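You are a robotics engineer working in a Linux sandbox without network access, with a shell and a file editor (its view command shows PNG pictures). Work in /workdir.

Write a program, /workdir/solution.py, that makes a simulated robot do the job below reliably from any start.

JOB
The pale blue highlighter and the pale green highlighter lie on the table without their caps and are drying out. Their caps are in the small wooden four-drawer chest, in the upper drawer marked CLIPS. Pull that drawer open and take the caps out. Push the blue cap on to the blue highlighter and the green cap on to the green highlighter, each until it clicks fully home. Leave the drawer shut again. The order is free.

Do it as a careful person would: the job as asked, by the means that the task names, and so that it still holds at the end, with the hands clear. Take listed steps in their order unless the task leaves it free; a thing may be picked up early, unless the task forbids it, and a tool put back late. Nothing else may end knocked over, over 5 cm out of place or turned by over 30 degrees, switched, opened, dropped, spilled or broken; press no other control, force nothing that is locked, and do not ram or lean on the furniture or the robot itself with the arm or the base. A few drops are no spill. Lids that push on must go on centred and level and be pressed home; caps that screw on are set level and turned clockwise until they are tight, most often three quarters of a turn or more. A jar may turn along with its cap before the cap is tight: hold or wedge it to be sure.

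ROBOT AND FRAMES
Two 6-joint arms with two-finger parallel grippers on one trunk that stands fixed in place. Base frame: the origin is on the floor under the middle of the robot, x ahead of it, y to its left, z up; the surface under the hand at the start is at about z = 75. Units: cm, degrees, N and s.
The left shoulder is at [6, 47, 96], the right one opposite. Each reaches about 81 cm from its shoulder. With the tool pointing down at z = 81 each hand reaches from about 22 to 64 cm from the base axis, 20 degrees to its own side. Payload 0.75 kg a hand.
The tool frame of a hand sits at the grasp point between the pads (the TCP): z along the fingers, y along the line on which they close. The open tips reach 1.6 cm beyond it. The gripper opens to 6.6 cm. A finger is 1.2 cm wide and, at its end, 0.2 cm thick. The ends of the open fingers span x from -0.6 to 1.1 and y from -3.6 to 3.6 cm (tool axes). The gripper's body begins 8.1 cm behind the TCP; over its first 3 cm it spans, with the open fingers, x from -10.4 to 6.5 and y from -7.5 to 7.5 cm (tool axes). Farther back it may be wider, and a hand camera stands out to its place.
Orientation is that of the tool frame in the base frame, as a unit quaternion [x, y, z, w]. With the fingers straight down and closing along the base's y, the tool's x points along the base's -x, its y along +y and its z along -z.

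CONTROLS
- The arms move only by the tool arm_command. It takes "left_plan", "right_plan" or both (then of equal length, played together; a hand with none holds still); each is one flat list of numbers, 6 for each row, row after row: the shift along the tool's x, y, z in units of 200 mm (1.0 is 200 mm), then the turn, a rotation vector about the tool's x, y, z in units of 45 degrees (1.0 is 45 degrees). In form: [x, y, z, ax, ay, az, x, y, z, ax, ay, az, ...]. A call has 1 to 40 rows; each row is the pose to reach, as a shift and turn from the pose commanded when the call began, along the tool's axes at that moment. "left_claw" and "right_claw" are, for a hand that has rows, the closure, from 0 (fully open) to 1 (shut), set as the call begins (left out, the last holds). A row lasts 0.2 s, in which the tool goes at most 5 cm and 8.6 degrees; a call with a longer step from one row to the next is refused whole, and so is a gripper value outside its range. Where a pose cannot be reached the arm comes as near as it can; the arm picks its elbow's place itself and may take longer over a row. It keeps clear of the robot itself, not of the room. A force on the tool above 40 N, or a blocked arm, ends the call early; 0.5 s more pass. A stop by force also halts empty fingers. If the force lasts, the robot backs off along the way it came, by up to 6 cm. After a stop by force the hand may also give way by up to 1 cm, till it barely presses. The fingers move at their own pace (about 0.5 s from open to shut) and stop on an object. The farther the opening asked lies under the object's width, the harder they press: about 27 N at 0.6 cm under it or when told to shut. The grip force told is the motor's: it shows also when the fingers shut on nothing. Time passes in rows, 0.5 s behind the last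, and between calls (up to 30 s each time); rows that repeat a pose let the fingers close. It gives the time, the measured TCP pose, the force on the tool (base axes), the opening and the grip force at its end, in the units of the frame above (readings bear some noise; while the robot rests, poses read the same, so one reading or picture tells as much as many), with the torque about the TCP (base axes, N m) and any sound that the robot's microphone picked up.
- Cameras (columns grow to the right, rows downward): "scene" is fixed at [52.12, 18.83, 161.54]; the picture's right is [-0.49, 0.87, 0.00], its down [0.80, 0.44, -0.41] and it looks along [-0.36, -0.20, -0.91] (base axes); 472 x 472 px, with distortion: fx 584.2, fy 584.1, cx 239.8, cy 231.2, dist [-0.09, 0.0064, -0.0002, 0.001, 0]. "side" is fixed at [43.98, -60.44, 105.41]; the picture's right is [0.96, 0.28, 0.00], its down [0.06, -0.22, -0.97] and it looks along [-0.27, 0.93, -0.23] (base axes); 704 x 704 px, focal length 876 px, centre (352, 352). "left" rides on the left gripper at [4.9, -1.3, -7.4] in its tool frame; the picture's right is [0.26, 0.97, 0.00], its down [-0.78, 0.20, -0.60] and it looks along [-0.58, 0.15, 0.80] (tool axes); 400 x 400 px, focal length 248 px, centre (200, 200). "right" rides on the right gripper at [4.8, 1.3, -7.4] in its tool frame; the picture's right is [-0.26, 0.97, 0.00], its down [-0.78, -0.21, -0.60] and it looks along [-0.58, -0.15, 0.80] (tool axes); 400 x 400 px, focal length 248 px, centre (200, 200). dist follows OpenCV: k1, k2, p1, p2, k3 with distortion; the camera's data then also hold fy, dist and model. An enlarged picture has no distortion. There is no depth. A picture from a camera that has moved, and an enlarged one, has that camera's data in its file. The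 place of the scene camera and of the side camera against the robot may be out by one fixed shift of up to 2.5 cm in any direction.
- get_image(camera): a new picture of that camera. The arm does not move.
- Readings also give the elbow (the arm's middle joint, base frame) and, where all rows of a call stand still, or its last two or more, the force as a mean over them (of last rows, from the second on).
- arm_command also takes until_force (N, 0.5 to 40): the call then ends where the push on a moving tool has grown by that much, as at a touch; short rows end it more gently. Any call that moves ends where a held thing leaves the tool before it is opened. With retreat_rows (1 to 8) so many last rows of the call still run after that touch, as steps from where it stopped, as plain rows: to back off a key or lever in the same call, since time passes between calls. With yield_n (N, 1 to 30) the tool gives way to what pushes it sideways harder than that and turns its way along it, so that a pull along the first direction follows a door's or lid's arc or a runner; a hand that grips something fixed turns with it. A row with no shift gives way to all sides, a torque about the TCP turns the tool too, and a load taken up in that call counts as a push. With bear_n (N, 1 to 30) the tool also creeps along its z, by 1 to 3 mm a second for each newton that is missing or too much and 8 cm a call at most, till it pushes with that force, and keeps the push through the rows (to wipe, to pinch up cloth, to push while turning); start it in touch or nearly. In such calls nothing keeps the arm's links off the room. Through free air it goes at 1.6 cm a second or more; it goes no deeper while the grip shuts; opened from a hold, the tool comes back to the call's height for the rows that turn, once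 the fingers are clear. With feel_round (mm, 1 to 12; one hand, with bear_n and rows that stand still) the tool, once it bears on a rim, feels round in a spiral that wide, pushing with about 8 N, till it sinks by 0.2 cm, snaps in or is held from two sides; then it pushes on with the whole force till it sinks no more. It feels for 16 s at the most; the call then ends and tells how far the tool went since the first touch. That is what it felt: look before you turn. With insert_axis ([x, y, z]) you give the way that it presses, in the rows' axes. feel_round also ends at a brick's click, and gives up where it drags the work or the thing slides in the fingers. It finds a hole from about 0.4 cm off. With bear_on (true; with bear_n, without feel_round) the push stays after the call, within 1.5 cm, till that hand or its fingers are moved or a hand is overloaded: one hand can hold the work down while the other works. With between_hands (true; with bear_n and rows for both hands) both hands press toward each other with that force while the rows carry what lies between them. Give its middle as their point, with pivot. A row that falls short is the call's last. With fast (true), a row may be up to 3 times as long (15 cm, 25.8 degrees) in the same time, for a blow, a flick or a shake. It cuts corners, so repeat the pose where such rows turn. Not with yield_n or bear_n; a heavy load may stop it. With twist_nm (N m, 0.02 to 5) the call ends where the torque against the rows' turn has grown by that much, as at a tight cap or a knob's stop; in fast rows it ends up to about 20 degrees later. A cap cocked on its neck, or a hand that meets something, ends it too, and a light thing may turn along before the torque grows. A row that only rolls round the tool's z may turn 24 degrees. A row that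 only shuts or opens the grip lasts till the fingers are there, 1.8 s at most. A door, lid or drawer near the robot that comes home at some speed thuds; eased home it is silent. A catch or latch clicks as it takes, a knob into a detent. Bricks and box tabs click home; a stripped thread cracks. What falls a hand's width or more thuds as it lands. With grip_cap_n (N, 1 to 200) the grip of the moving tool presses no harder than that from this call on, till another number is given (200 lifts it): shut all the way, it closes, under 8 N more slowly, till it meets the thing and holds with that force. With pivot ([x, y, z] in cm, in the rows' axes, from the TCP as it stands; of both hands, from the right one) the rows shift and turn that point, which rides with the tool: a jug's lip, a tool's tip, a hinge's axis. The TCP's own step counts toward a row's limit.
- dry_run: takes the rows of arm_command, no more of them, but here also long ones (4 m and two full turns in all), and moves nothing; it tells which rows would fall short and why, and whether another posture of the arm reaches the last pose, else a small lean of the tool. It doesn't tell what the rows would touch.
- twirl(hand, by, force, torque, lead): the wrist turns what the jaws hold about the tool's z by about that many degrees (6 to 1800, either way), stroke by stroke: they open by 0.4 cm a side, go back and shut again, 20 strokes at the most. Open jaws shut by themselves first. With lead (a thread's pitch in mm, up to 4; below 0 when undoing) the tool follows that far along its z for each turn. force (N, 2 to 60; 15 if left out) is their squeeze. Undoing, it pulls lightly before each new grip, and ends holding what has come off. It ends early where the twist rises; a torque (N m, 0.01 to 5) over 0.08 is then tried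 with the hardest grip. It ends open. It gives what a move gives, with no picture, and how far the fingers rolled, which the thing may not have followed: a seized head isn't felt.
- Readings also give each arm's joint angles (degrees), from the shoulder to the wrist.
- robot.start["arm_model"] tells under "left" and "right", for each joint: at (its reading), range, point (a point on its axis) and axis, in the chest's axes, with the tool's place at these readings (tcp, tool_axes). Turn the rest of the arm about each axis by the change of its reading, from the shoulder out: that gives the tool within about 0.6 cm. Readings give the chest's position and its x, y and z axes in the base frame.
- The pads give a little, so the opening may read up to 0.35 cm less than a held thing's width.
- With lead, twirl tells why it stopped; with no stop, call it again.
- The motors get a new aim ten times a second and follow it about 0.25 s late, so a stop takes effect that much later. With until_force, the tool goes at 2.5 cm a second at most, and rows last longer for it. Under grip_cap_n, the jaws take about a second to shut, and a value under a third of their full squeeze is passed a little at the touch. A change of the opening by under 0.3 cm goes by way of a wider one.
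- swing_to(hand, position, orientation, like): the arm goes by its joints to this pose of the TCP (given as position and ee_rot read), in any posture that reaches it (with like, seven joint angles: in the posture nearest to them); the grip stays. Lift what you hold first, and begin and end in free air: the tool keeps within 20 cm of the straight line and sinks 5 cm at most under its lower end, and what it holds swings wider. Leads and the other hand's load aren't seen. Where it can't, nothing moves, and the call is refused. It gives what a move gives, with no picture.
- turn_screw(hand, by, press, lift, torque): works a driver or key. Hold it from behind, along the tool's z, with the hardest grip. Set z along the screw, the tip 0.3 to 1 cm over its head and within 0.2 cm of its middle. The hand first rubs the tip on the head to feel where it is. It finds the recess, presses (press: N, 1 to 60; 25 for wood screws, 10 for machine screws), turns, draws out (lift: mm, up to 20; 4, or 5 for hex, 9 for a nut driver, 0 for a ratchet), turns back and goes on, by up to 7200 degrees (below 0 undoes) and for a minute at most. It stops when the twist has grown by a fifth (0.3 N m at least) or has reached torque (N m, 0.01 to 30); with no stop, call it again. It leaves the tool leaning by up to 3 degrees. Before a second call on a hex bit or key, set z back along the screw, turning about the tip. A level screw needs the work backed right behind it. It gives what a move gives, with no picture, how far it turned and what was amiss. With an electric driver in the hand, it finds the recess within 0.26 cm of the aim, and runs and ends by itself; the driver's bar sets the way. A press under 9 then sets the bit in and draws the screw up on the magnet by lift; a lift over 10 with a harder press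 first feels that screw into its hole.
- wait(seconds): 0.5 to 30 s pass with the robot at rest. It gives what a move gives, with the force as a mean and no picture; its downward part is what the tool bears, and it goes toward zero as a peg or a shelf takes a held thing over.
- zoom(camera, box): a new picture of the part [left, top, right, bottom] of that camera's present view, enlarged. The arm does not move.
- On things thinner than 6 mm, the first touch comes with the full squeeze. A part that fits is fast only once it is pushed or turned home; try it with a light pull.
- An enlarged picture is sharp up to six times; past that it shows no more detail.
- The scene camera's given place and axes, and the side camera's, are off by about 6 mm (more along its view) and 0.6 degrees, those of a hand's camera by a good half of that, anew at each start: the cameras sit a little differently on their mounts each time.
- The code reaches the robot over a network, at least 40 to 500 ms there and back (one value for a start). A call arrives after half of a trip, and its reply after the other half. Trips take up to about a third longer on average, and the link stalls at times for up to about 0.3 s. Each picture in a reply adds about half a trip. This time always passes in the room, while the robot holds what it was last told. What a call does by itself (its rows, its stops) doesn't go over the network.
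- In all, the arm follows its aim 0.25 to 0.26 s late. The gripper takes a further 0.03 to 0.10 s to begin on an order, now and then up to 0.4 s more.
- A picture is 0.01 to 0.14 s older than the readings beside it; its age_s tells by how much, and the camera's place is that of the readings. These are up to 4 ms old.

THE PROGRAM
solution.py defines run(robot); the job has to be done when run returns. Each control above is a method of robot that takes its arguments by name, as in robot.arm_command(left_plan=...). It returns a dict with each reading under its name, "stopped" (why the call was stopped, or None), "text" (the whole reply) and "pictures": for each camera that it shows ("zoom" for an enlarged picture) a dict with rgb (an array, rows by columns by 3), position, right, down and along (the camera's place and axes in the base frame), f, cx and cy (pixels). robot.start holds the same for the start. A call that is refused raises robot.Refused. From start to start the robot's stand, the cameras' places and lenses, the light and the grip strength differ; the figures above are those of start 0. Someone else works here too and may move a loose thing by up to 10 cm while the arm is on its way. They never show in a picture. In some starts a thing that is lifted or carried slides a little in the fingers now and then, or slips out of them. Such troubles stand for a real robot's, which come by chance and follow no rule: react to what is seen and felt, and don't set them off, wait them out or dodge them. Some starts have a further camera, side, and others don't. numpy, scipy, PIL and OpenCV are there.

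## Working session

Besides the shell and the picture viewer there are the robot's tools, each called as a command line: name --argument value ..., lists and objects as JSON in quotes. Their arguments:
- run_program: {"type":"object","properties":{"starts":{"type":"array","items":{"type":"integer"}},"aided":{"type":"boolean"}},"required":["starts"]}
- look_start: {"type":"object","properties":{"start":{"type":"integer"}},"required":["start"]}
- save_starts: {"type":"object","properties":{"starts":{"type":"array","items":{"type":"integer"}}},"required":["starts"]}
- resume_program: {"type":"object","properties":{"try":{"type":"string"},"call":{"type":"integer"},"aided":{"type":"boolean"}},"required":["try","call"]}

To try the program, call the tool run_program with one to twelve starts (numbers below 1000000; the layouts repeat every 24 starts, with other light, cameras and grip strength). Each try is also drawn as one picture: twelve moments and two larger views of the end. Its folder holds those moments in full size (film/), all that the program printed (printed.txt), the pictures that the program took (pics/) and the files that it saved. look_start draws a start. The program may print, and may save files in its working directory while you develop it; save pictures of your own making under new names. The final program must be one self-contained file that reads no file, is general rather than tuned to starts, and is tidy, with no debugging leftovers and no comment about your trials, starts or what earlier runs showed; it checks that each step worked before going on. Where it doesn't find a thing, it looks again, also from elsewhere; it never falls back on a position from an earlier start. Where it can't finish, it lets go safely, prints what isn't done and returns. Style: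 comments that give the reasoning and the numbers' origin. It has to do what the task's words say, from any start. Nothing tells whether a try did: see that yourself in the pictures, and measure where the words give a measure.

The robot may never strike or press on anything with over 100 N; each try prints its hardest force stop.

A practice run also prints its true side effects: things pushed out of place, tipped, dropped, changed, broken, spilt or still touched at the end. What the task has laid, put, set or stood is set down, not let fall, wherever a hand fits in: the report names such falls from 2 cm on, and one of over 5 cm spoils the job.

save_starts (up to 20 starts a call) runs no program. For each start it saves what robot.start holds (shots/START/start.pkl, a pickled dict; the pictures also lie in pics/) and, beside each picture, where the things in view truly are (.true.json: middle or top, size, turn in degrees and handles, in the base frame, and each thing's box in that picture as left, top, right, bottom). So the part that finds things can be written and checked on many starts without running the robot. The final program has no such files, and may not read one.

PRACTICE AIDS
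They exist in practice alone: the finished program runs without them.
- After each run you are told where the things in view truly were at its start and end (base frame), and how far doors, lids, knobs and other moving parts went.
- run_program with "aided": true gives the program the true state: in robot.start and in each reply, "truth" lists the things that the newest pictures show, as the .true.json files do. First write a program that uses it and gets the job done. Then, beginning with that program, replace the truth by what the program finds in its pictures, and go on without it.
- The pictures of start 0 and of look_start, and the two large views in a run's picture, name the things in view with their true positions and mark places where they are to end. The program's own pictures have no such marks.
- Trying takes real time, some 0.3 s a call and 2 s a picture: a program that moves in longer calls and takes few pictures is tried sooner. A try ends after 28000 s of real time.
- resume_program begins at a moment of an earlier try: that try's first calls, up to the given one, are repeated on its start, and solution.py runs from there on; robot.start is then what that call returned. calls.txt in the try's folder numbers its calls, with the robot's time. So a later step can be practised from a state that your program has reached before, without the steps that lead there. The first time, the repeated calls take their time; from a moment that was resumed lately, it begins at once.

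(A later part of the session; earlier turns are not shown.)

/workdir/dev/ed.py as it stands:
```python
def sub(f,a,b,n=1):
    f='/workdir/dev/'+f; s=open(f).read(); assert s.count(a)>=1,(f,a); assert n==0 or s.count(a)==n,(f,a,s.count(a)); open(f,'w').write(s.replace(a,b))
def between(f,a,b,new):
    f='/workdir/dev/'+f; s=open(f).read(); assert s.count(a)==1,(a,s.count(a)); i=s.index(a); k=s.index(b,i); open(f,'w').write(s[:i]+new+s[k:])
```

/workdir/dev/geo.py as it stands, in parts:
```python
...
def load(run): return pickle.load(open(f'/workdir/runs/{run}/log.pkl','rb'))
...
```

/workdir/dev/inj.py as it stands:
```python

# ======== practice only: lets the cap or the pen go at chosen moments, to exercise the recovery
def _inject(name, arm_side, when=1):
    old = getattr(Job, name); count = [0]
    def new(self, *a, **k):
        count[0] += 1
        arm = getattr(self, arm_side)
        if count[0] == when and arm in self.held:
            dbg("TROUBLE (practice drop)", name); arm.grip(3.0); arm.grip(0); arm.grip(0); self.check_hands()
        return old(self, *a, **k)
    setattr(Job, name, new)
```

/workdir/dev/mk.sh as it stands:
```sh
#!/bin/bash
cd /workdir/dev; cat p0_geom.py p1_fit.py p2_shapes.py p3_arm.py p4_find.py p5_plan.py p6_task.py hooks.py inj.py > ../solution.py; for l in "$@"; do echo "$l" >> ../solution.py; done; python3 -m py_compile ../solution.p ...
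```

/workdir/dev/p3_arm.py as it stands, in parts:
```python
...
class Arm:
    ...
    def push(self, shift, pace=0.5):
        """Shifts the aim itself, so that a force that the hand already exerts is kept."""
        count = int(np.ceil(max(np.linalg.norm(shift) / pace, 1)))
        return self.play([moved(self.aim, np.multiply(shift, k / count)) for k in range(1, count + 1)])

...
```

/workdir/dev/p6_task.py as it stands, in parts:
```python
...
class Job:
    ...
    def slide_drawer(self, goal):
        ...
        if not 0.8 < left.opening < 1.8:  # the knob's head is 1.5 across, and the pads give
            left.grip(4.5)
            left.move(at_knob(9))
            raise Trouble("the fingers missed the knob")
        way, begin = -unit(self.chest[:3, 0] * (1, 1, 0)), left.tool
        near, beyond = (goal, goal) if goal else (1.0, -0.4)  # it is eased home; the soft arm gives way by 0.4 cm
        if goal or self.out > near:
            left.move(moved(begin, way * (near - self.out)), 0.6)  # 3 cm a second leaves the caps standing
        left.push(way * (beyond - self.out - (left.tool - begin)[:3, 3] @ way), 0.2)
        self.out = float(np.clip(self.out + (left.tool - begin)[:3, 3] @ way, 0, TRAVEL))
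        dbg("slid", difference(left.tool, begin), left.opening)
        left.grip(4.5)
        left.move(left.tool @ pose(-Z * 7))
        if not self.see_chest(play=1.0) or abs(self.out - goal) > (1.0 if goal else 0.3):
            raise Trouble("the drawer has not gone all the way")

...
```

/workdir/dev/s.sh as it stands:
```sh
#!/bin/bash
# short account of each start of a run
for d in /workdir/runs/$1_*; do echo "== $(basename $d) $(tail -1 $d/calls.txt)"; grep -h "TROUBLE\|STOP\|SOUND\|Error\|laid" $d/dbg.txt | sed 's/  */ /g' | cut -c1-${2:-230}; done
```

run_program --starts '[13,15,18,19,20,21,22,23]' --aided true

```text
start 13: the program ran to its end; ended at 486 s after 316 calls; force stops 0; side effects: none; picture: runs/026_start13/film.png
truly, at the start (base frame, cm): clips drawer middle [44.8, 5.6, 85.0], slid to 0.03 (shut 0.0, open 11.0); highlighter middle [33.0, -14.4, 75.6], turned -90.0 degrees; highlighter middle [43.0, -14.4, 75.6], turned -90.0 degrees; dial middle [46.0, 17.2, 94.8], turned to 0.0 degrees (shut 0.0, open 355.0); timer middle [46.0, 17.2, 91.7], turned -90.0 degrees; trinket dish middle [46.0, 6.7, 91.2], turned -90.0 degrees; tapes drawer middle [44.7, 17.8, 85.0], slid to 0.04 (shut 0.0, open 11.0); desk chest middle [46.0, 11.7, 82.5], turned -90.0 degrees; erasers drawer middle [44.8, 17.8, 77.8], slid to 0.0 (shut 0.0, open 11.0); badges drawer middle [44.8, 5.6, 77.8], slid to 0.0 (shut 0.0, open 11.0); zebra bookmark middle [58.3, -17.2, 76.5], turned -90.0 degrees; bird bookmark middle [60.2, -11.6, 76.5], turned -90.0 degrees; wrapped craft mat middle [58.1, -28.9, 75.1], turned -91.0 degrees; tape dispenser middle [66.0, 11.5, 78.6], turned -4.0 degrees; wrapped notebook middle [62.4, -15.1, 75.8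], turned -90.0 degrees; glitter pen middle [61.8, -24.2, 75.6], turned 180.0 degrees
truly, at the end (base frame, cm): clips drawer middle [45.0, 5.5, 85.0], slid to 0.0 (shut 0.0, open 11.0); highlighter middle [33.0, -13.8, 75.6], turned 5.0 degrees; highlighter middle [42.9, -14.1, 75.6], turned 1.0 degrees; trinket dish middle [46.1, 6.6, 91.2], turned -89.0 degrees; timer middle [45.9, 17.1, 91.7], turned -89.0 degrees; dial middle [45.9, 17.1, 94.8], turned to 0.0 degrees (shut 0.0, open 355.0); desk chest middle [46.0, 11.6, 82.5], turned -89.0 degrees; tapes drawer middle [44.7, 17.7, 85.0], slid to 0.03 (shut 0.0, open 11.0); badges drawer middle [45.0, 5.5, 77.8], slid to 0.0 (shut 0.0, open 11.0); highlighter cap middle [32.5, -8.5, 75.6], turned 5.0 degrees; erasers drawer middle [44.8, 17.7, 77.8], slid to 0.0 (shut 0.0, open 11.0); highlighter cap middle [42.7, -8.8, 75.6], turned 2.0 degrees; zebra bookmark middle [58.3, -17.2, 76.5], turned -90.0 degrees; bird bookmark middle [60.2, -11.6, 76.5], turned -90.0 degrees; wrapped notebook middle [62.4, -15.1, 75.8], turned -90.0 degrees; glitter pen middle [61.8, -24.2, 75.6], turned 180.0 degrees
truly, parts that move: clips drawer slides from 0 (shut) to 110 (open) mm: 0.3 at the start, -0 to 108.2 on the way, 0 at the end; dial turns from 0 (shut) to 355 (open) degrees: 0 at the start, 0 to 0 on the way, 0 at the end; tapes drawer slides from 0 (shut) to 110 (open) mm: 0.4 at the start, 0.3 to 0.4 on the way, 0.3 at the end; erasers drawer slides from 0 (shut) to 110 (open) mm: 0 at the start, 0 to 0.1 on the way, 0 at the end; badges drawer slides from 0 (shut) to 110 (open) mm: 0 at the start, 0 to 0 on the way, 0 at the end
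Both caps are on and the drawer is shut.

start 15: the program ran to its end; ended at 418 s after 258 calls; force stops 0; side effects: none; picture: runs/026_start15/film.png
truly, at the start (base frame, cm): clips drawer middle [44.8, 15.6, 85.0], slid to 0.03 (shut 0.0, open 11.0); highlighter middle [33.0, -4.4, 75.6], turned -90.0 degrees; highlighter middle [43.0, -4.4, 75.6], turned -90.0 degrees; dial middle [46.0, 27.2, 94.8], turned to 0.0 degrees (shut 0.0, open 355.0); timer middle [46.0, 27.2, 91.7], turned -90.0 degrees; trinket dish middle [46.0, 16.7, 91.2], turned -90.0 degrees; tapes drawer middle [44.8, 27.8, 85.0], slid to 0.04 (shut 0.0, open 11.0); desk chest middle [46.0, 21.7, 82.5], turned -90.0 degrees; erasers drawer middle [44.8, 27.8, 77.8], slid to 0.0 (shut 0.0, open 11.0); badges drawer middle [44.8, 15.6, 77.8], slid to 0.0 (shut 0.0, open 11.0); zebra bookmark middle [58.3, -7.2, 76.5], turned -90.0 degrees; wrapped craft mat middle [58.1, -18.9, 75.1], turned -91.0 degrees; bird bookmark middle [60.2, -1.6, 76.5], turned -90.0 degrees; glitter pen middle [61.8, -14.2, 75.6], turned 180.0 degrees; wrapped notebook middle [62.4, -5.1, 75.8], turned -90.0 degrees; bear sticky note pack middle [57.6, -28.0, 75.2], turned -90.0 degrees
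truly, at the end (base frame, cm): clips drawer middle [44.8, 15.7, 85.0], slid to 0.0 (shut 0.0, open 11.0); highlighter middle [33.3, -4.5, 75.6], turned -3.0 degrees; highlighter middle [43.3, -4.0, 75.6], turned -2.0 degrees; trinket dish middle [46.0, 16.8, 91.2], turned -90.0 degrees; timer middle [46.0, 27.2, 91.7], turned -90.0 degrees; dial middle [45.9, 27.2, 94.8], turned to 0.0 degrees (shut 0.0, open 355.0); desk chest middle [46.0, 21.8, 82.5], turned -90.0 degrees; tapes drawer middle [44.7, 27.9, 85.0], slid to 0.03 (shut 0.0, open 11.0); badges drawer middle [44.8, 15.7, 77.8], slid to 0.02 (shut 0.0, open 11.0); erasers drawer middle [44.8, 27.9, 77.8], slid to 0.0 (shut 0.0, open 11.0); highlighter cap middle [33.6, 0.9, 75.6], turned -3.0 degrees; highlighter cap middle [43.5, 1.4, 75.6], turned -2.0 degrees; zebra bookmark middle [58.3, -7.2, 76.5], turned -90.0 degrees; bird bookmark middle [60.2, -1.6, 76.5], turned -90.0 degrees; wrapped notebook middle [62.4, -5.1, 75.8], turned -90.0 degrees; glitter pen middle [61.8, -14.2, 75.6], turned 180.0 degrees
truly, parts that move: clips drawer slides from 0 (shut) to 110 (open) mm: 0.3 at the start, -0 to 110 on the way, 0 at the end; dial turns from 0 (shut) to 355 (open) degrees: 0 at the start, 0 to 0 on the way, 0 at the end; tapes drawer slides from 0 (shut) to 110 (open) mm: 0.4 at the start, 0.3 to 0.4 on the way, 0.3 at the end; erasers drawer slides from 0 (shut) to 110 (open) mm: 0 at the start, 0 to 0 on the way, 0 at the end; badges drawer slides from 0 (shut) to 110 (open) mm: 0 at the start, 0 to 0.2 on the way, 0.2 at the end
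Both caps are on and the drawer is shut.

start 18: the program ran to its end; ended at 370 s after 267 calls; force stops 0; side effects: none; picture: runs/026_start18/film.png
truly, at the start (base frame, cm): clips drawer middle [44.7, 5.7, 85.0], slid to 0.03 (shut 0.0, open 11.0); highlighter middle [33.0, -14.3, 75.6], turned -90.0 degrees; highlighter middle [43.0, -14.3, 75.6], turned -90.0 degrees; dial middle [46.0, 17.2, 94.8], turned to 0.0 degrees (shut 0.0, open 355.0); timer middle [46.0, 17.2, 91.7], turned -90.0 degrees; trinket dish middle [46.0, 6.8, 91.2], turned -90.0 degrees; tapes drawer middle [44.7, 17.9, 85.0], slid to 0.04 (shut 0.0, open 11.0); desk chest middle [46.0, 11.7, 82.5], turned -90.0 degrees; erasers drawer middle [44.8, 17.8, 77.8], slid to 0.0 (shut 0.0, open 11.0); badges drawer middle [44.8, 5.6, 77.8], slid to 0.0 (shut 0.0, open 11.0); wrapped craft mat middle [58.1, -28.9, 75.1], turned -91.0 degrees; zebra bookmark middle [58.3, -17.1, 76.5], turned -90.0 degrees; glitter pen middle [61.8, -24.2, 75.6], turned 180.0 degrees; bear sticky note pack middle [57.6, -38.0, 75.2], turned -90.0 degrees; bird bookmark middle [60.2, -11.5, 76.5], turned -90.0 degrees; pencil middle [64.2, -23.2, 75.4], turned -180.0 degrees
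truly, at the end (base frame, cm): clips drawer middle [44.9, 5.5, 85.0], slid to 0.0 (shut 0.0, open 11.0); highlighter middle [33.2, -14.4, 75.6], turned -178.0 degrees; highlighter middle [43.5, -13.9, 75.6], turned -3.0 degrees; trinket dish middle [46.0, 6.7, 91.2], turned -90.0 degrees; timer middle [46.0, 17.1, 91.7], turned -90.0 degrees; dial middle [45.9, 17.1, 94.8], turned to 0.0 degrees (shut 0.0, open 355.0); desk chest middle [46.0, 11.7, 82.5], turned -90.0 degrees; tapes drawer middle [44.7, 17.7, 85.0], slid to 0.04 (shut 0.0, open 11.0); badges drawer middle [44.8, 5.5, 77.8], slid to 0.03 (shut 0.0, open 11.0); highlighter cap middle [33.2, -9.0, 75.6], turned 175.0 degrees; erasers drawer middle [44.8, 17.7, 77.8], slid to 0.01 (shut 0.0, open 11.0); highlighter cap middle [43.5, -8.5, 75.6], turned 3.0 degrees; zebra bookmark middle [58.3, -17.1, 76.5], turned -90.0 degrees; bird bookmark middle [60.2, -11.5, 76.5], turned -90.0 degrees; wrapped notebook middle [62.4, -15.1, 75.8], turned -90.0 degrees; wrapped craft mat middle [58.1, -28.9, 75.1], turned -91.0 degrees
truly, parts that move: clips drawer slides from 0 (shut) to 110 (open) mm: 0.3 at the start, -0 to 110 on the way, 0 at the end; dial turns from 0 (shut) to 355 (open) degrees: 0 at the start, 0 to 0 on the way, 0 at the end; tapes drawer slides from 0 (shut) to 110 (open) mm: 0.4 at the start, 0.4 to 0.4 on the way, 0.4 at the end; erasers drawer slides from 0 (shut) to 110 (open) mm: 0 at the start, 0 to 0.1 on the way, 0.1 at the end; badges drawer slides from 0 (shut) to 110 (open) mm: 0 at the start, 0 to 0.3 on the way, 0.3 at the end
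Both caps are on and the drawer is shut.

start 19: the program ran to its end; ended at 378 s after 296 calls; force stops 0; side effects: none; picture: runs/026_start19/film.png
truly, at the start (base frame, cm): clips drawer middle [44.7, 10.7, 85.0], slid to 0.03 (shut 0.0, open 11.0); highlighter middle [33.0, -9.3, 75.6], turned -90.0 degrees; highlighter middle [43.0, -9.3, 75.6], turned -90.0 degrees; dial middle [46.0, 22.2, 94.8], turned to 0.0 degrees (shut 0.0, open 355.0); trinket dish middle [46.0, 11.8, 91.2], turned -90.0 degrees; timer middle [46.0, 22.2, 91.7], turned -90.0 degrees; tapes drawer middle [44.7, 22.9, 85.0], slid to 0.04 (shut 0.0, open 11.0); desk chest middle [46.0, 16.7, 82.5], turned -90.0 degrees; badges drawer middle [44.8, 10.6, 77.8], slid to 0.0 (shut 0.0, open 11.0); erasers drawer middle [44.8, 22.8, 77.8], slid to 0.0 (shut 0.0, open 11.0); tape dispenser middle [66.0, 16.5, 78.6], turned -4.0 degrees; bird bookmark middle [60.2, -6.5, 76.5], turned -90.0 degrees; zebra bookmark middle [58.3, -12.1, 76.5], turned -90.0 degrees; wrapped craft mat middle [58.1, -23.9, 75.1], turned -91.0 degrees; glitter pen middle [61.8, -19.2, 75.6], turned 180.0 degrees; wrapped notebook middle [62.4, -10.1, 75.8], turned -90.0 degrees
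truly, at the end (base frame, cm): clips drawer middle [44.8, 10.7, 85.0], slid to 0.0 (shut 0.0, open 11.0); highlighter middle [33.4, -8.8, 75.6], turned -1.0 degrees; highlighter middle [37.1, -15.6, 75.6], turned -6.0 degrees; trinket dish middle [46.0, 11.8, 91.2], turned -90.0 degrees; timer middle [46.0, 22.2, 91.7], turned -90.0 degrees; dial middle [46.0, 22.2, 94.8], turned to 0.0 degrees (shut 0.0, open 355.0); desk chest middle [46.0, 16.8, 82.5], turned -90.0 degrees; tapes drawer middle [44.8, 22.9, 85.0], slid to 0.02 (shut 0.0, open 11.0); badges drawer middle [44.8, 10.7, 77.8], slid to 0.01 (shut 0.0, open 11.0); highlighter cap middle [33.4, -3.4, 75.6], turned 0.0 degrees; erasers drawer middle [44.8, 22.9, 77.8], slid to 0.0 (shut 0.0, open 11.0); highlighter cap middle [37.6, -10.3, 75.6], turned -5.0 degrees; zebra bookmark middle [58.3, -12.1, 76.5], turned -90.0 degrees; wrapped craft mat middle [58.1, -23.9, 75.1], turned -91.0 degrees; glitter pen middle [61.8, -19.2, 75.6], turned 180.0 degrees; bird bookmark middle [60.2, -6.5, 76.5], turned -90.0 degrees
truly, parts that move: clips drawer slides from 0 (shut) to 110 (open) mm: 0.3 at the start, 0 to 108 on the way, 0 at the end; dial turns from 0 (shut) to 355 (open) degrees: 0 at the start, 0 to 0 on the way, 0 at the end; tapes drawer slides from 0 (shut) to 110 (open) mm: 0.4 at the start, 0.2 to 0.4 on the way, 0.2 at the end; badges drawer slides from 0 (shut) to 110 (open) mm: 0 at the start, 0 to 0.1 on the way, 0.1 at the end; erasers drawer slides from 0 (shut) to 110 (open) mm: 0 at the start, 0 to 0 on the way, 0 at the end
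Setback: it is no longer where it was seen.
Both caps are on and the drawer is shut.

start 20: the program ran to its end; ended at 340 s after 257 calls; force stops 0; side effects: none; picture: runs/026_start20/film.png
truly, at the start (base frame, cm): clips drawer middle [44.8, 15.6, 85.0], slid to 0.03 (shut 0.0, open 11.0); highlighter middle [33.0, -4.4, 75.6], turned -90.0 degrees; highlighter middle [43.0, -4.4, 75.6], turned -90.0 degrees; dial middle [46.0, 27.2, 94.8], turned to 0.0 degrees (shut 0.0, open 355.0); timer middle [46.0, 27.2, 91.7], turned -90.0 degrees; tapes drawer middle [44.8, 27.8, 85.0], slid to 0.04 (shut 0.0, open 11.0); trinket dish middle [46.0, 16.7, 91.2], turned -90.0 degrees; desk chest middle [46.0, 21.7, 82.5], turned -90.0 degrees; erasers drawer middle [44.8, 27.8, 77.8], slid to 0.0 (shut 0.0, open 11.0); badges drawer middle [44.8, 15.6, 77.8], slid to 0.0 (shut 0.0, open 11.0); rubber stamp middle [55.0, 54.0, 78.9], turned -90.0 degrees; zebra bookmark middle [58.3, -7.2, 76.5], turned -90.0 degrees; wrapped craft mat middle [58.1, -18.9, 75.1], turned -91.0 degrees; letter scale tare button middle [62.9, 52.5, 76.9], slid to -0.0 (shut 0.0, open 0.2); bird bookmark middle [60.2, -1.6, 76.5], turned -90.0 degrees; tape dispenser middle [66.0, 21.5, 78.6], turned -4.0 degrees
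truly, at the end (base frame, cm): clips drawer middle [44.8, 15.6, 85.0], slid to 0.0 (shut 0.0, open 11.0); highlighter middle [32.9, -4.3, 75.6], turned -4.0 degrees; highlighter middle [43.0, -4.3, 75.6], turned -2.0 degrees; trinket dish middle [46.0, 16.7, 91.2], turned -90.0 degrees; timer middle [46.0, 27.2, 91.7], turned -90.0 degrees; dial middle [46.0, 27.2, 94.8], turned to 0.0 degrees (shut 0.0, open 355.0); desk chest middle [46.0, 21.7, 82.5], turned -90.0 degrees; tapes drawer middle [44.8, 27.8, 85.0], slid to 0.04 (shut 0.0, open 11.0); badges drawer middle [44.8, 15.6, 77.8], slid to 0.0 (shut 0.0, open 11.0); highlighter cap middle [33.3, 1.0, 75.6], turned -3.0 degrees; erasers drawer middle [44.8, 27.8, 77.8], slid to 0.0 (shut 0.0, open 11.0); highlighter cap middle [43.2, 1.0, 75.6], turned -2.0 degrees; zebra bookmark middle [58.3, -7.2, 76.5], turned -90.0 degrees; bird bookmark middle [60.2, -1.6, 76.5], turned -90.0 degrees; wrapped notebook middle [62.4, -5.1, 75.8], turned -90.0 degrees; glitter pen middle [61.8, -14.2, 75.6], turned 180.0 degrees
truly, parts that move: clips drawer slides from 0 (shut) to 110 (open) mm: 0.3 at the start, -0 to 110 on the way, 0 at the end; dial turns from 0 (shut) to 355 (open) degrees: 0 at the start, 0 to 0 on the way, 0 at the end; tapes drawer slides from 0 (shut) to 110 (open) mm: 0.4 at the start, 0.4 to 0.4 on the way, 0.4 at the end; erasers drawer slides from 0 (shut) to 110 (open) mm: 0 at the start, 0 to 0 on the way, 0 at the end; badges drawer slides from 0 (shut) to 110 (open) mm: 0 at the start, 0 to 0 on the way, 0 at the end; letter scale tare button slides from 0 (shut) to 2 (open) mm: -0 at the start, -0 to -0 on the way, -0 at the end
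Both caps are on and the drawer is shut.

start 21: the program ran to its end; ended at 416 s after 293 calls; force stops 0; side effects: none; picture: runs/026_start21/film.png
truly, at the start (base frame, cm): clips drawer middle [39.7, 10.7, 85.0], slid to 0.03 (shut 0.0, open 11.0); highlighter middle [28.0, -9.3, 75.6], turned -90.0 degrees; highlighter middle [38.0, -9.3, 75.6], turned -90.0 degrees; dial middle [41.0, 22.2, 94.8], turned to 0.0 degrees (shut 0.0, open 355.0); timer middle [41.0, 22.2, 91.7], turned -90.0 degrees; tapes drawer middle [39.7, 22.9, 85.0], slid to 0.04 (shut 0.0, open 11.0); trinket dish middle [41.0, 11.8, 91.2], turned -90.0 degrees; desk chest middle [41.0, 16.7, 82.5], turned -90.0 degrees; erasers drawer middle [39.8, 22.8, 77.8], slid to 0.0 (shut 0.0, open 11.0); badges drawer middle [39.8, 10.6, 77.8], slid to 0.0 (shut 0.0, open 11.0); zebra bookmark middle [53.3, -12.1, 76.5], turned -90.0 degrees; bird bookmark middle [55.2, -6.5, 76.5], turned -90.0 degrees; wrapped craft mat middle [53.1, -23.9, 75.1], turned -91.0 degrees; wrapped notebook middle [57.4, -10.1, 75.8], turned -90.0 degrees; glitter pen middle [56.8, -19.2, 75.6], turned 180.0 degrees; tape dispenser middle [61.0, 16.5, 78.6], turned -4.0 degrees
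truly, at the end (base frame, cm): clips drawer middle [39.6, 10.6, 85.0], slid to 0.0 (shut 0.0, open 11.0); highlighter middle [28.1, -9.3, 75.6], turned -2.0 degrees; highlighter middle [38.0, -8.9, 75.6], turned -1.0 degrees; trinket dish middle [40.7, 11.7, 91.2], turned -90.0 degrees; timer middle [40.9, 22.2, 91.7], turned -91.0 degrees; dial middle [40.8, 22.2, 94.8], turned to 0.0 degrees (shut 0.0, open 355.0); desk chest middle [40.8, 16.7, 82.5], turned -90.0 degrees; tapes drawer middle [39.6, 22.8, 85.0], slid to 0.05 (shut 0.0, open 11.0); badges drawer middle [39.6, 10.6, 77.8], slid to 0.03 (shut 0.0, open 11.0); erasers drawer middle [39.7, 22.8, 77.8], slid to 0.01 (shut 0.0, open 11.0); highlighter cap middle [28.2, -3.9, 75.6], turned -1.0 degrees; highlighter cap middle [38.1, -3.5, 75.6], turned 0.0 degrees; zebra bookmark middle [53.3, -12.1, 76.5], turned -90.0 degrees; bird bookmark middle [55.2, -6.5, 76.5], turned -90.0 degrees; wrapped notebook middle [57.4, -10.1, 75.8], turned -90.0 degrees; glitter pen middle [56.8, -19.2, 75.6], turned 180.0 degrees
truly, parts that move: clips drawer slides from 0 (shut) to 110 (open) mm: 0.3 at the start, 0 to 109.2 on the way, 0 at the end; dial turns from 0 (shut) to 355 (open) degrees: 0 at the start, 0 to 0 on the way, 0 at the end; tapes drawer slides from 0 (shut) to 110 (open) mm: 0.4 at the start, 0.4 to 0.5 on the way, 0.5 at the end; erasers drawer slides from 0 (shut) to 110 (open) mm: 0 at the start, 0 to 0.1 on the way, 0.1 at the end; badges drawer slides from 0 (shut) to 110 (open) mm: 0 at the start, 0 to 0.3 on the way, 0.3 at the end
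Both caps are on and the drawer is shut.

start 22: the program ran to its end; ended at 380 s after 291 calls; force stops 0; side effects: none; picture: runs/026_start22/film.png
truly, at the start (base frame, cm): clips drawer middle [49.8, 10.6, 85.0], slid to 0.03 (shut 0.0, open 11.0); highlighter middle [38.0, -9.4, 75.6], turned -90.0 degrees; highlighter middle [48.0, -9.4, 75.6], turned -90.0 degrees; dial middle [51.0, 22.2, 94.8], turned to 0.0 degrees (shut 0.0, open 355.0); timer middle [51.0, 22.2, 91.7], turned -90.0 degrees; trinket dish middle [51.0, 11.7, 91.2], turned -90.0 degrees; tapes drawer middle [49.8, 22.8, 85.0], slid to 0.04 (shut 0.0, open 11.0); desk chest middle [51.0, 16.7, 82.5], turned -90.0 degrees; erasers drawer middle [49.8, 22.8, 77.8], slid to 0.0 (shut 0.0, open 11.0); badges drawer middle [49.8, 10.6, 77.8], slid to 0.0 (shut 0.0, open 11.0); tape dispenser middle [71.0, 16.5, 78.6], turned -4.0 degrees; rubber stamp middle [60.0, 49.0, 78.9], turned -90.0 degrees
truly, at the end (base frame, cm): clips drawer middle [49.7, 10.6, 85.0], slid to 0.0 (shut 0.0, open 11.0); highlighter middle [37.8, -9.1, 75.6], turned -2.0 degrees; highlighter middle [47.9, -9.2, 75.6], turned -1.0 degrees; trinket dish middle [50.8, 11.7, 91.2], turned -90.0 degrees; timer middle [50.9, 22.1, 91.7], turned -90.0 degrees; dial middle [50.9, 22.1, 94.8], turned to 0.0 degrees (shut 0.0, open 355.0); desk chest middle [50.9, 16.7, 82.5], turned -90.0 degrees; badges drawer middle [49.7, 10.6, 77.8], slid to 0.02 (shut 0.0, open 11.0); tapes drawer middle [49.7, 22.8, 85.0], slid to 0.03 (shut 0.0, open 11.0); highlighter cap middle [37.9, -3.8, 75.6], turned -2.0 degrees; erasers drawer middle [49.7, 22.8, 77.8], slid to 0.01 (shut 0.0, open 11.0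); highlighter cap middle [48.0, -3.9, 75.6], turned 0.0 degrees; zebra bookmark middle [63.3, -12.2, 76.5], turned -90.0 degrees; bird bookmark middle [65.2, -6.6, 76.5], turned -90.0 degrees; wrapped notebook middle [67.4, -10.1, 75.8], turned -90.0 degrees; glitter pen middle [66.8, -19.2, 75.6], turned 180.0 degrees
truly, parts that move: clips drawer slides from 0 (shut) to 110 (open) mm: 0.3 at the start, -0 to 110 on the way, 0 at the end; dial turns from 0 (shut) to 355 (open) degrees: 0 at the start, 0 to 0 on the way, 0 at the end; tapes drawer slides from 0 (shut) to 110 (open) mm: 0.4 at the start, 0.2 to 0.4 on the way, 0.3 at the end; erasers drawer slides from 0 (shut) to 110 (open) mm: 0 at the start, 0 to 0.1 on the way, 0.1 at the end; badges drawer slides from 0 (shut) to 110 (open) mm: 0 at the start, 0 to 0.3 on the way, 0.2 at the end
Both caps are on and the drawer is shut.

start 23: the program ran to its end; ended at 514 s after 285 calls; force stops 0; side effects: none; picture: runs/026_start23/film.png
truly, at the start (base frame, cm): clips drawer middle [44.8, 5.6, 85.0], slid to 0.03 (shut 0.0, open 11.0); highlighter middle [33.0, -14.4, 75.6], turned -90.0 degrees; highlighter middle [43.0, -14.4, 75.6], turned -90.0 degrees; trinket dish middle [46.0, 6.7, 91.2], turned -90.0 degrees; dial middle [46.0, 17.2, 94.8], turned to 0.0 degrees (shut 0.0, open 355.0); timer middle [46.0, 17.2, 91.7], turned -90.0 degrees; tapes drawer middle [44.7, 17.8, 85.0], slid to 0.04 (shut 0.0, open 11.0); desk chest middle [46.0, 11.7, 82.5], turned -90.0 degrees; badges drawer middle [44.8, 5.6, 77.8], slid to 0.0 (shut 0.0, open 11.0); erasers drawer middle [44.8, 17.8, 77.8], slid to 0.0 (shut 0.0, open 11.0); zebra bookmark middle [58.3, -17.2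, 76.5], turned -90.0 degrees; bird bookmark middle [60.2, -11.6, 76.5], turned -90.0 degrees; tape dispenser middle [66.0, 11.5, 78.6], turned -4.0 degrees; wrapped notebook middle [62.4, -15.1, 75.8], turned -90.0 degrees; wrapped craft mat middle [58.1, -28.9, 75.1], turned -91.0 degrees; glitter pen middle [61.8, -24.2, 75.6], turned 180.0 degrees
truly, at the end (base frame, cm): clips drawer middle [44.5, 5.7, 85.0], slid to 0.0 (shut 0.0, open 11.0); highlighter middle [33.7, -13.7, 75.6], turned -2.0 degrees; highlighter middle [43.3, -14.0, 75.6], turned -1.0 degrees; trinket dish middle [45.7, 6.8, 91.2], turned -91.0 degrees; timer middle [45.8, 17.3, 91.7], turned -91.0 degrees; dial middle [45.8, 17.3, 94.8], turned to 0.0 degrees (shut 0.0, open 355.0); desk chest middle [45.8, 11.8, 82.5], turned -91.0 degrees; tapes drawer middle [44.7, 17.9, 85.0], slid to 0.02 (shut 0.0, open 11.0); badges drawer middle [44.5, 5.7, 77.8], slid to 0.03 (shut 0.0, open 11.0); erasers drawer middle [44.7, 17.9, 77.8], slid to 0.0 (shut 0.0, open 11.0); highlighter cap middle [33.9, -8.3, 75.6], turned -2.0 degrees; highlighter cap middle [43.4, -8.7, 75.6], turned -1.0 degrees; zebra bookmark middle [58.3, -17.2, 76.5], turned -90.0 degrees; bird bookmark middle [60.2, -11.6, 76.5], turned -90.0 degrees; wrapped notebook middle [62.4, -15.1, 75.8], turned -90.0 degrees; glitter pen middle [61.8, -24.2, 75.6], turned 180.0 degrees
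truly, parts that move: clips drawer slides from 0 (shut) to 110 (open) mm: 0.3 at the start, -0 to 109.7 on the way, 0 at the end; dial turns from 0 (shut) to 355 (open) degrees: 0 at the start, 0 to 0 on the way, 0 at the end; tapes drawer slides from 0 (shut) to 110 (open) mm: 0.4 at the start, 0.2 to 0.4 on the way, 0.2 at the end; badges drawer slides from 0 (shut) to 110 (open) mm: 0 at the start, 0 to 0.3 on the way, 0.3 at the end; erasers drawer slides from 0 (shut) to 110 (open) mm: 0 at the start, 0 to 0 on the way, 0 at the end
Both caps are on and the drawer is shut.
```

```bash
cd /workdir/dev && ./s.sh 026 150; grep -h "put \|force" ../runs/026_*/dbg.txt | sed 's/  */ /g' | cut -c1-100 | head -40
```

```text
== 026_start13 316 485.7 s get_image
[170 t=254] SOUND heard snap
[193 t=293] laid [-2.38 3.43 -0.32] 5.290016064055153
[273 t=415] SOUND heard snap
[297 t=453] laid [-2.09 3. -0.42] 5.979875344914955
== 026_start15 258 417.4 s get_image
[116 t=176] SOUND heard snap
[140 t=221] laid [ 1.76 -1.69 0.18] 2.093486948430884
[214 t=335] SOUND heard snap
[239 t=381] laid [ 1.34 -1.24 0.17] 2.256037136822661
[254 t=412] SOUND heard thud
== 026_start18 267 370.2 s get_image
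[122 t=159] SOUND heard snap
[146 t=199] laid [1.15 0.38 0.72] 1.4857885779624953
[223 t=301] SOUND heard snap
[248 t=339] laid [1.29 0.72 0.61] 0.729553009511801
[263 t=365] SOUND heard thud
== 026_start19 296 377.6 s get_image
[119 t=147] SOUND heard snap
[144 t=185] laid [0.47 0.62 0.36] 0.8285073970912781
[154 t=199] TROUBLE it is no longer where it was seen [[33.4, -8.8, 75.6, -1.0, 90], [37.0, -15.7, 75.6, -155.0, 90], [35.3, 6.5, 85.0, -90.0, 0], [33
[252 t=309] SOUND heard snap
[277 t=347] laid [0.32 0.1 0.39] 1.0562359408428816
== 026_start20 257 339.9 s get_image
[116 t=146] SOUND heard snap
[140 t=181] laid [ 1.17 -1.39 0.26] 2.9576660777435233
[214 t=272] SOUND heard snap
[238 t=308] laid [ 0.83 -1.38 0.27] 3.3666313432979513
== 026_start21 293 416.0 s get_image
[117 t=165] SOUND heard snap
[141 t=206] laid [ 0.73 -0.2 0.39] 1.595883069356744
[250 t=346] SOUND heard snap
[274 t=385] laid [0.68 0.01 0.35] 1.2504193299407702
[289 t=411] SOUND heard thud
== 026_start22 291 379.9 s get_image
[143 t=181] SOUND heard snap
[168 t=220] laid [ 0.62 -1.21 0.23] 1.7027195528104704
[248 t=315] SOUND heard snap
[272 t=351] laid [ 0.66 -1.18 0.26] 2.4112424518564755
[287 t=375] SOUND heard thud
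== 026_start23 285 513.5 s get_image
[142 t=249] SOUND heard snap
[167 t=297] laid [ 1.44 -0.35 0.49] 1.586088352364319
[241 t=430] SOUND heard snap
[266 t=477] laid [ 0.9 -0.72 0.45] 1.5443256914252745
[170 t=254] force 6
[187 t=285] put 2.4 [ 0.16 0.42 0.3 1.02 -0.12 0.08]
[274 t=416] force 12
[291 t=446] put 2.4 [ 0.01 -0.07 0.27 0.26 -0.01 -0.47]
[117 t=178] force 12
[134 t=212] put 2.4 [ 0.19 -0.11 0.12 0.18 -0.31 -0.19]
[215 t=336] force 12
[233 t=372] put 3.0 [ 0.14 0.27 0.12 0.85 -0.39 -0.41]
[123 t=160] force 12
[140 t=191] put 2.4 [ 0.11 -0.13 0.09 0.34 0.07 -0.36]
[224 t=302] force 12
[242 t=331] put 3.0 [ 0.3 0.26 0.04 0.72 -0.55 -0.56]
[120 t=148] force 12
[138 t=177] put 3.0 [ 0.3 0.4 0.14 0.85 -0.57 -0.47]
[253 t=310] force 12
[271 t=339] put 2.4 [ 0.09 0. 0.23 0.59 -0.16 -0.37]
[117 t=146] force 12
[134 t=174] put 2.4 [-0.09 0.07 0.21 0.21 -0.17 0.51]
[215 t=273] force 12
[232 t=300] put 2.4 [-0.21 0.02 0.16 0.38 0.23 -0.21]
[118 t=166] force 12
[135 t=197] put 2.4 [-0.01 -0.01 0.29 0.54 -0.23 0.06]
[251 t=348] force 6
[268 t=376] put 2.4 [ 0.1 0.31 0.31 0.64 -0.37 0.03]
[144 t=182] force 12
[162 t=212] put 2.4 [-0.21 0.16 0.13 0.55 0.2 0.25]
[249 t=316] force 12
[266 t=343] put 2.4 [-0.15 0.18 0.21 0.76 0.09 0.14]
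[143 t=250] force 12
[161 t=288] put 3.0 [ 0.48 0.6 0.18 1.19 -0.65 0.06]
[242 t=432] force 12
[260 t=468] put 3.0 [ 0.07 0.21 0.12 0.93 -0.11 -0.16]
```

View /workdir/runs/026_start18/film.png

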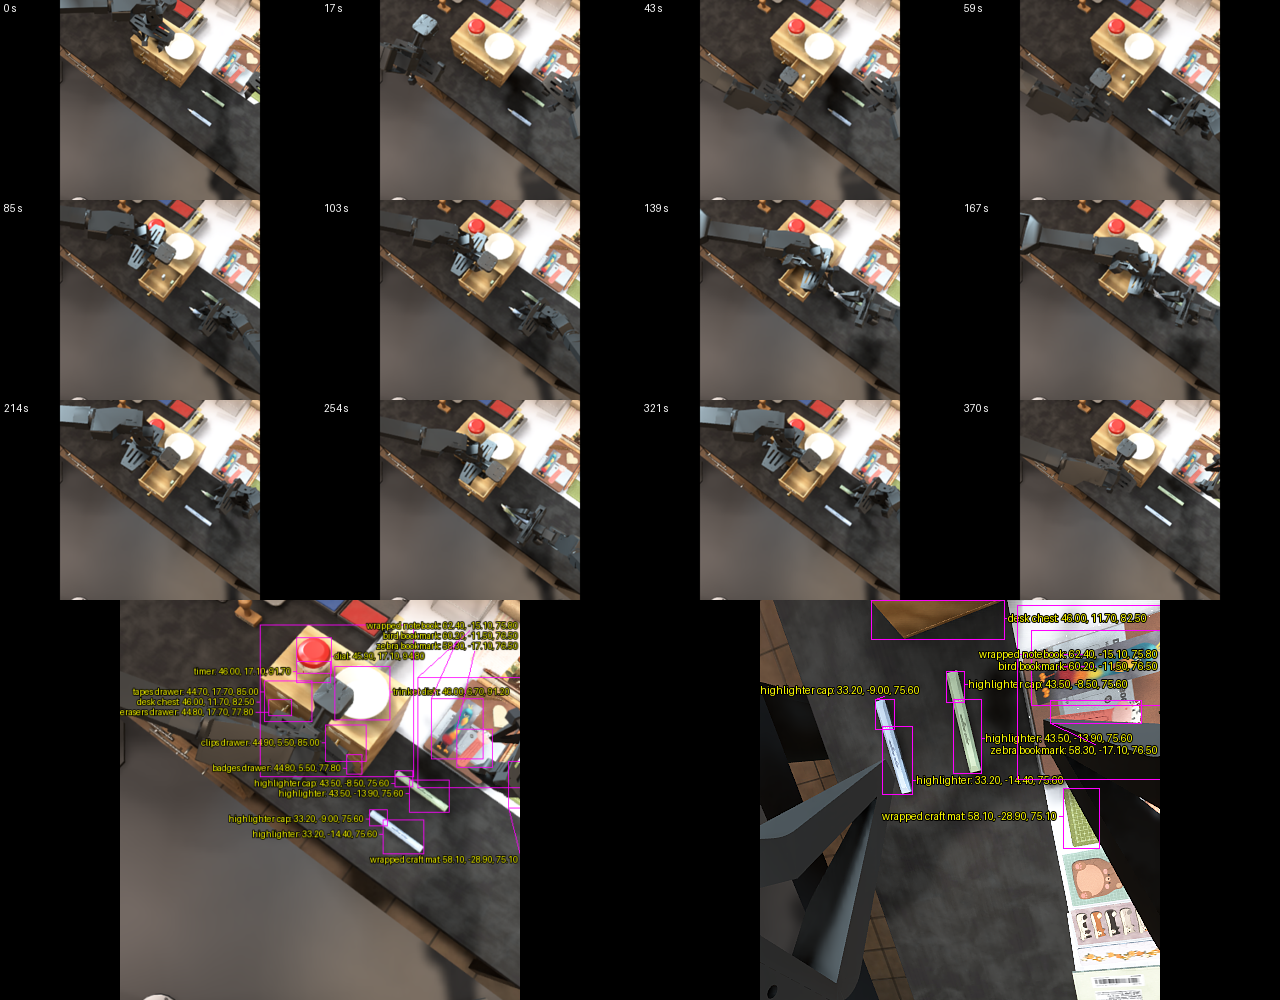

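```bash
cd /workdir/dev && python3 - <<'EOF'
import pickle,numpy as np
np.set_printoptions(precision=2,suppress=True,linewidth=200)
for s in (15,18,21,22,13,19,20,23):
    st,log=pickle.load(open(f'/workdir/runs/026_start{s}/log.pkl','rb'))
    print('start',s)
    for i,(k,a,r) in list(enumerate(log))[-8:]:
        if 'left_position' in r: print('  ',i+1,k,len(a.get('left_plan',[]))//6,round(r['time'],1),np.array(r['left_position']),np.array(r['left_contact_force']),r['left_opening'],r.get('heard'))
EOF
grep -h "slid \|chest" ../runs/026_start18/dbg.txt | tail -8 | cut -c1-140
```

```text
start 15
   252 arm_command 5 404.8 [26.44 16.12 86.35] [-2.   1.6  4.8] 1.43 None
   253 arm_command 18 409.2 [36.04 16.48 86.32] [-9.8  6.8  1.4] 1.43 None
   254 arm_command 10 411.9 [37.27 16.41 86.28] [-18.3   8.2   5.7] 1.43 thud
   255 arm_command 5 414.0 [37.94 17.   86.18] [-10.3  10.5   2.9] 4.52 None
   256 arm_command 5 415.8 [34.5  17.01 92.14] [ -0.1   1.6 -10.3] 4.52 None
   257 wait 0 417.1 [34.55 16.97 92.21] [ 0.3  0.6 -9.4] 4.52 None
start 18
   261 arm_command 5 359.1 [26.33  6.07 86.6 ] [-1.3  1.8  4.4] 1.43 None
   262 arm_command 18 363.4 [36.4   5.93 86.56] [-8.1 17.5  3.2] 1.43 None
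   263 arm_command 7 365.4 [37.32  5.63 86.55] [-15.1  21.3   2.9] 1.43 thud
   264 arm_command 5 367.3 [37.73  5.58 86.64] [-7.8 13.8  2.1] 4.54 None
   265 arm_command 5 368.9 [34.08  5.44 92.42] [ 0.5  0.8 -7.6] 4.54 None
   266 wait 0 370.1 [34.09  5.41 92.5 ] [ 0.8  1.2 -8.5] 4.54 None
start 21
   287 arm_command 5 404.7 [20.71 10.79 86.35] [-0.6 -2.9  6.6] 1.43 None
   288 arm_command 18 408.9 [30.13 11.08 86.32] [-6.   8.6 -0.3] 1.43 None
   289 arm_command 9 411.3 [31.43 11.14 86.32] [-13.2  11.    0.8] 1.43 thud
   290 arm_command 5 413.1 [32.07 11.45 86.39] [-8.1 11.4  1.7] 4.52 None
   291 arm_command 5 414.8 [28.93 11.55 92.73] [ 1.   0.5 -9.6] 4.52 None
   292 wait 0 415.9 [28.93 11.52 92.78] [ 2.2 -0.7 -9.9] 4.52 None
start 22
   285 arm_command 5 369.5 [30.86 11.1  86.74] [-4.   5.6  4.1] 1.42 None
   286 arm_command 18 373.7 [41.1  10.58 86.69] [-10.   21.8   3.4] 1.42 None
   287 arm_command 6 375.4 [41.98 10.31 86.67] [-14.4  21.9   4.9] 1.42 thud
   288 arm_command 5 377.2 [42.03 10.09 86.51] [-9.6 11.6  2.7] 4.51 None
   289 arm_command 5 378.8 [38.3  10.04 92.25] [  8.5 -12.4  -3.9] 4.51 None
   290 wait 0 379.8 [38.28 10.05 92.27] [  9.1 -10.9  -4.9] 4.51 None
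start 13
   310 arm_command 5 473.7 [26.75  6.48 86.13] [-0.4 -3.9  5.8] 1.43 None
   311 arm_command 17 477.7 [35.87  6.4  86.18] [-7.  12.3  2.4] 1.43 None
   312 arm_command 9 480.1 [36.98  6.13 86.15] [-15.8  18.4   4.1] 1.43 None
   313 arm_command 5 482.8 [37.01  6.14 86.17] [ 0.7 -1.2  0.6] 4.51 None
   314 arm_command 5 484.4 [33.67  6.01 92.45] [ 1.1  0.5 -8.6] 4.51 None
   315 wait 0 485.6 [33.68  5.99 92.53] [ 1.5 -0.9 -8.8] 4.51 None
start 19
   290 arm_command 5 366.1 [25.67 10.2  86.38] [-1.7  3.6  3.5] 1.43 None
   291 arm_command 17 370.1 [35.32 10.15 86.46] [-8.1 14.4  4.6] 1.43 None
   292 arm_command 7 372.1 [36.39 10.1  86.44] [-13.1  19.    7.4] 1.43 None
   293 arm_command 5 374.9 [36.42 10.11 86.47] [ 1.3 -1.7  0.7] 4.51 None
   294 arm_command 5 376.5 [32.87 10.17 92.75] [  1.4   1.1 -10.3] 4.51 None
   295 wait 0 377.5 [32.89 10.13 92.8 ] [ 0.8 -1.4 -9.6] 4.51 None
start 20
   251 arm_command 5 328.0 [26.08 15.77 86.25] [-2.5  2.4  3.3] 1.41 None
   252 arm_command 18 332.2 [36.11 15.73 86.27] [-9.  13.9  1.9] 1.41 None
   253 arm_command 7 334.2 [37.07 15.59 86.26] [-15.2  15.6   3.7] 1.41 None
   254 arm_command 5 337.2 [37.02 15.58 86.23] [-1.2  0.8 -0.3] 4.51 None
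   255 arm_command 5 338.8 [33.55 15.43 92.23] [ 0.2  2.4 -9.7] 4.51 None
   256 wait 0 339.9 [33.53 15.42 92.33] [ 0.6  0.7 -9. ] 4.51 None
start 23
   279 arm_command 5 500.5 [25.83  6.22 86.02] [-1.3  3.5  4.5] 1.41 None
   280 arm_command 18 505.1 [35.26  6.59 86.07] [-8.1  9.2  0.5] 1.44 None
   281 arm_command 9 507.7 [36.43  6.56 86.06] [-14.6  15.3   2. ] 1.44 None
   282 arm_command 5 509.8 [37.06  6.86 86.11] [-8.6 12.3  2.3] 4.53 None
   283 arm_command 5 511.6 [33.99  6.88 92.45] [ 0.2  0.5 -9.8] 4.53 None
   284 wait 0 513.1 [34.01  6.86 92.49] [ 1.6 -0.5 -8.4] 4.53 None
[65 t=80] chest [39.43 13.12 75.42  2.17 -1.28 -2.51] 10.95 0.97
[169 t=226] chest [39.43 13.09 75.31  2.05 -1.4  -2.63] 10.99 0.93
[251 t=347] chest [39.8  11.97 76.02  1.8  -1.82 -2.57] 11.07 0.83
[254 t=351] chest [39.77 11.93 75.99  1.94 -2.11 -2.63] 11.05 0.98
[257 t=354] chest [39.65 11.9  75.89  2.08 -1.9  -2.77] 11.04 1.0
[260 t=357] chest [39.59 11.81 75.84  2.04 -1.95 -2.86] 11.04 0.96
[263 t=365] slid [10.99 -0.44 -0.05 -0.16  0.61  0.2 ] 1.43
[267 t=370] chest [39.6  12.32 75.56  2.33 -1.69 -1.8 ] -0.02 0.96
```

```bash
cd /workdir/dev && python3 - <<'EOF'
from ed import *
sub('p6_task.py',"left.push(way * (beyond - self.out - (left.tool - begin)[:3, 3] @ way), 0.2)","left.push(way * (beyond - self.out - (left.tool - begin)[:3, 3] @ way), 0.2 if goal else 0.08)")
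EOF
./mk.sh '_inject("greet","left")'
```

```text
1751 ../solution.py
```

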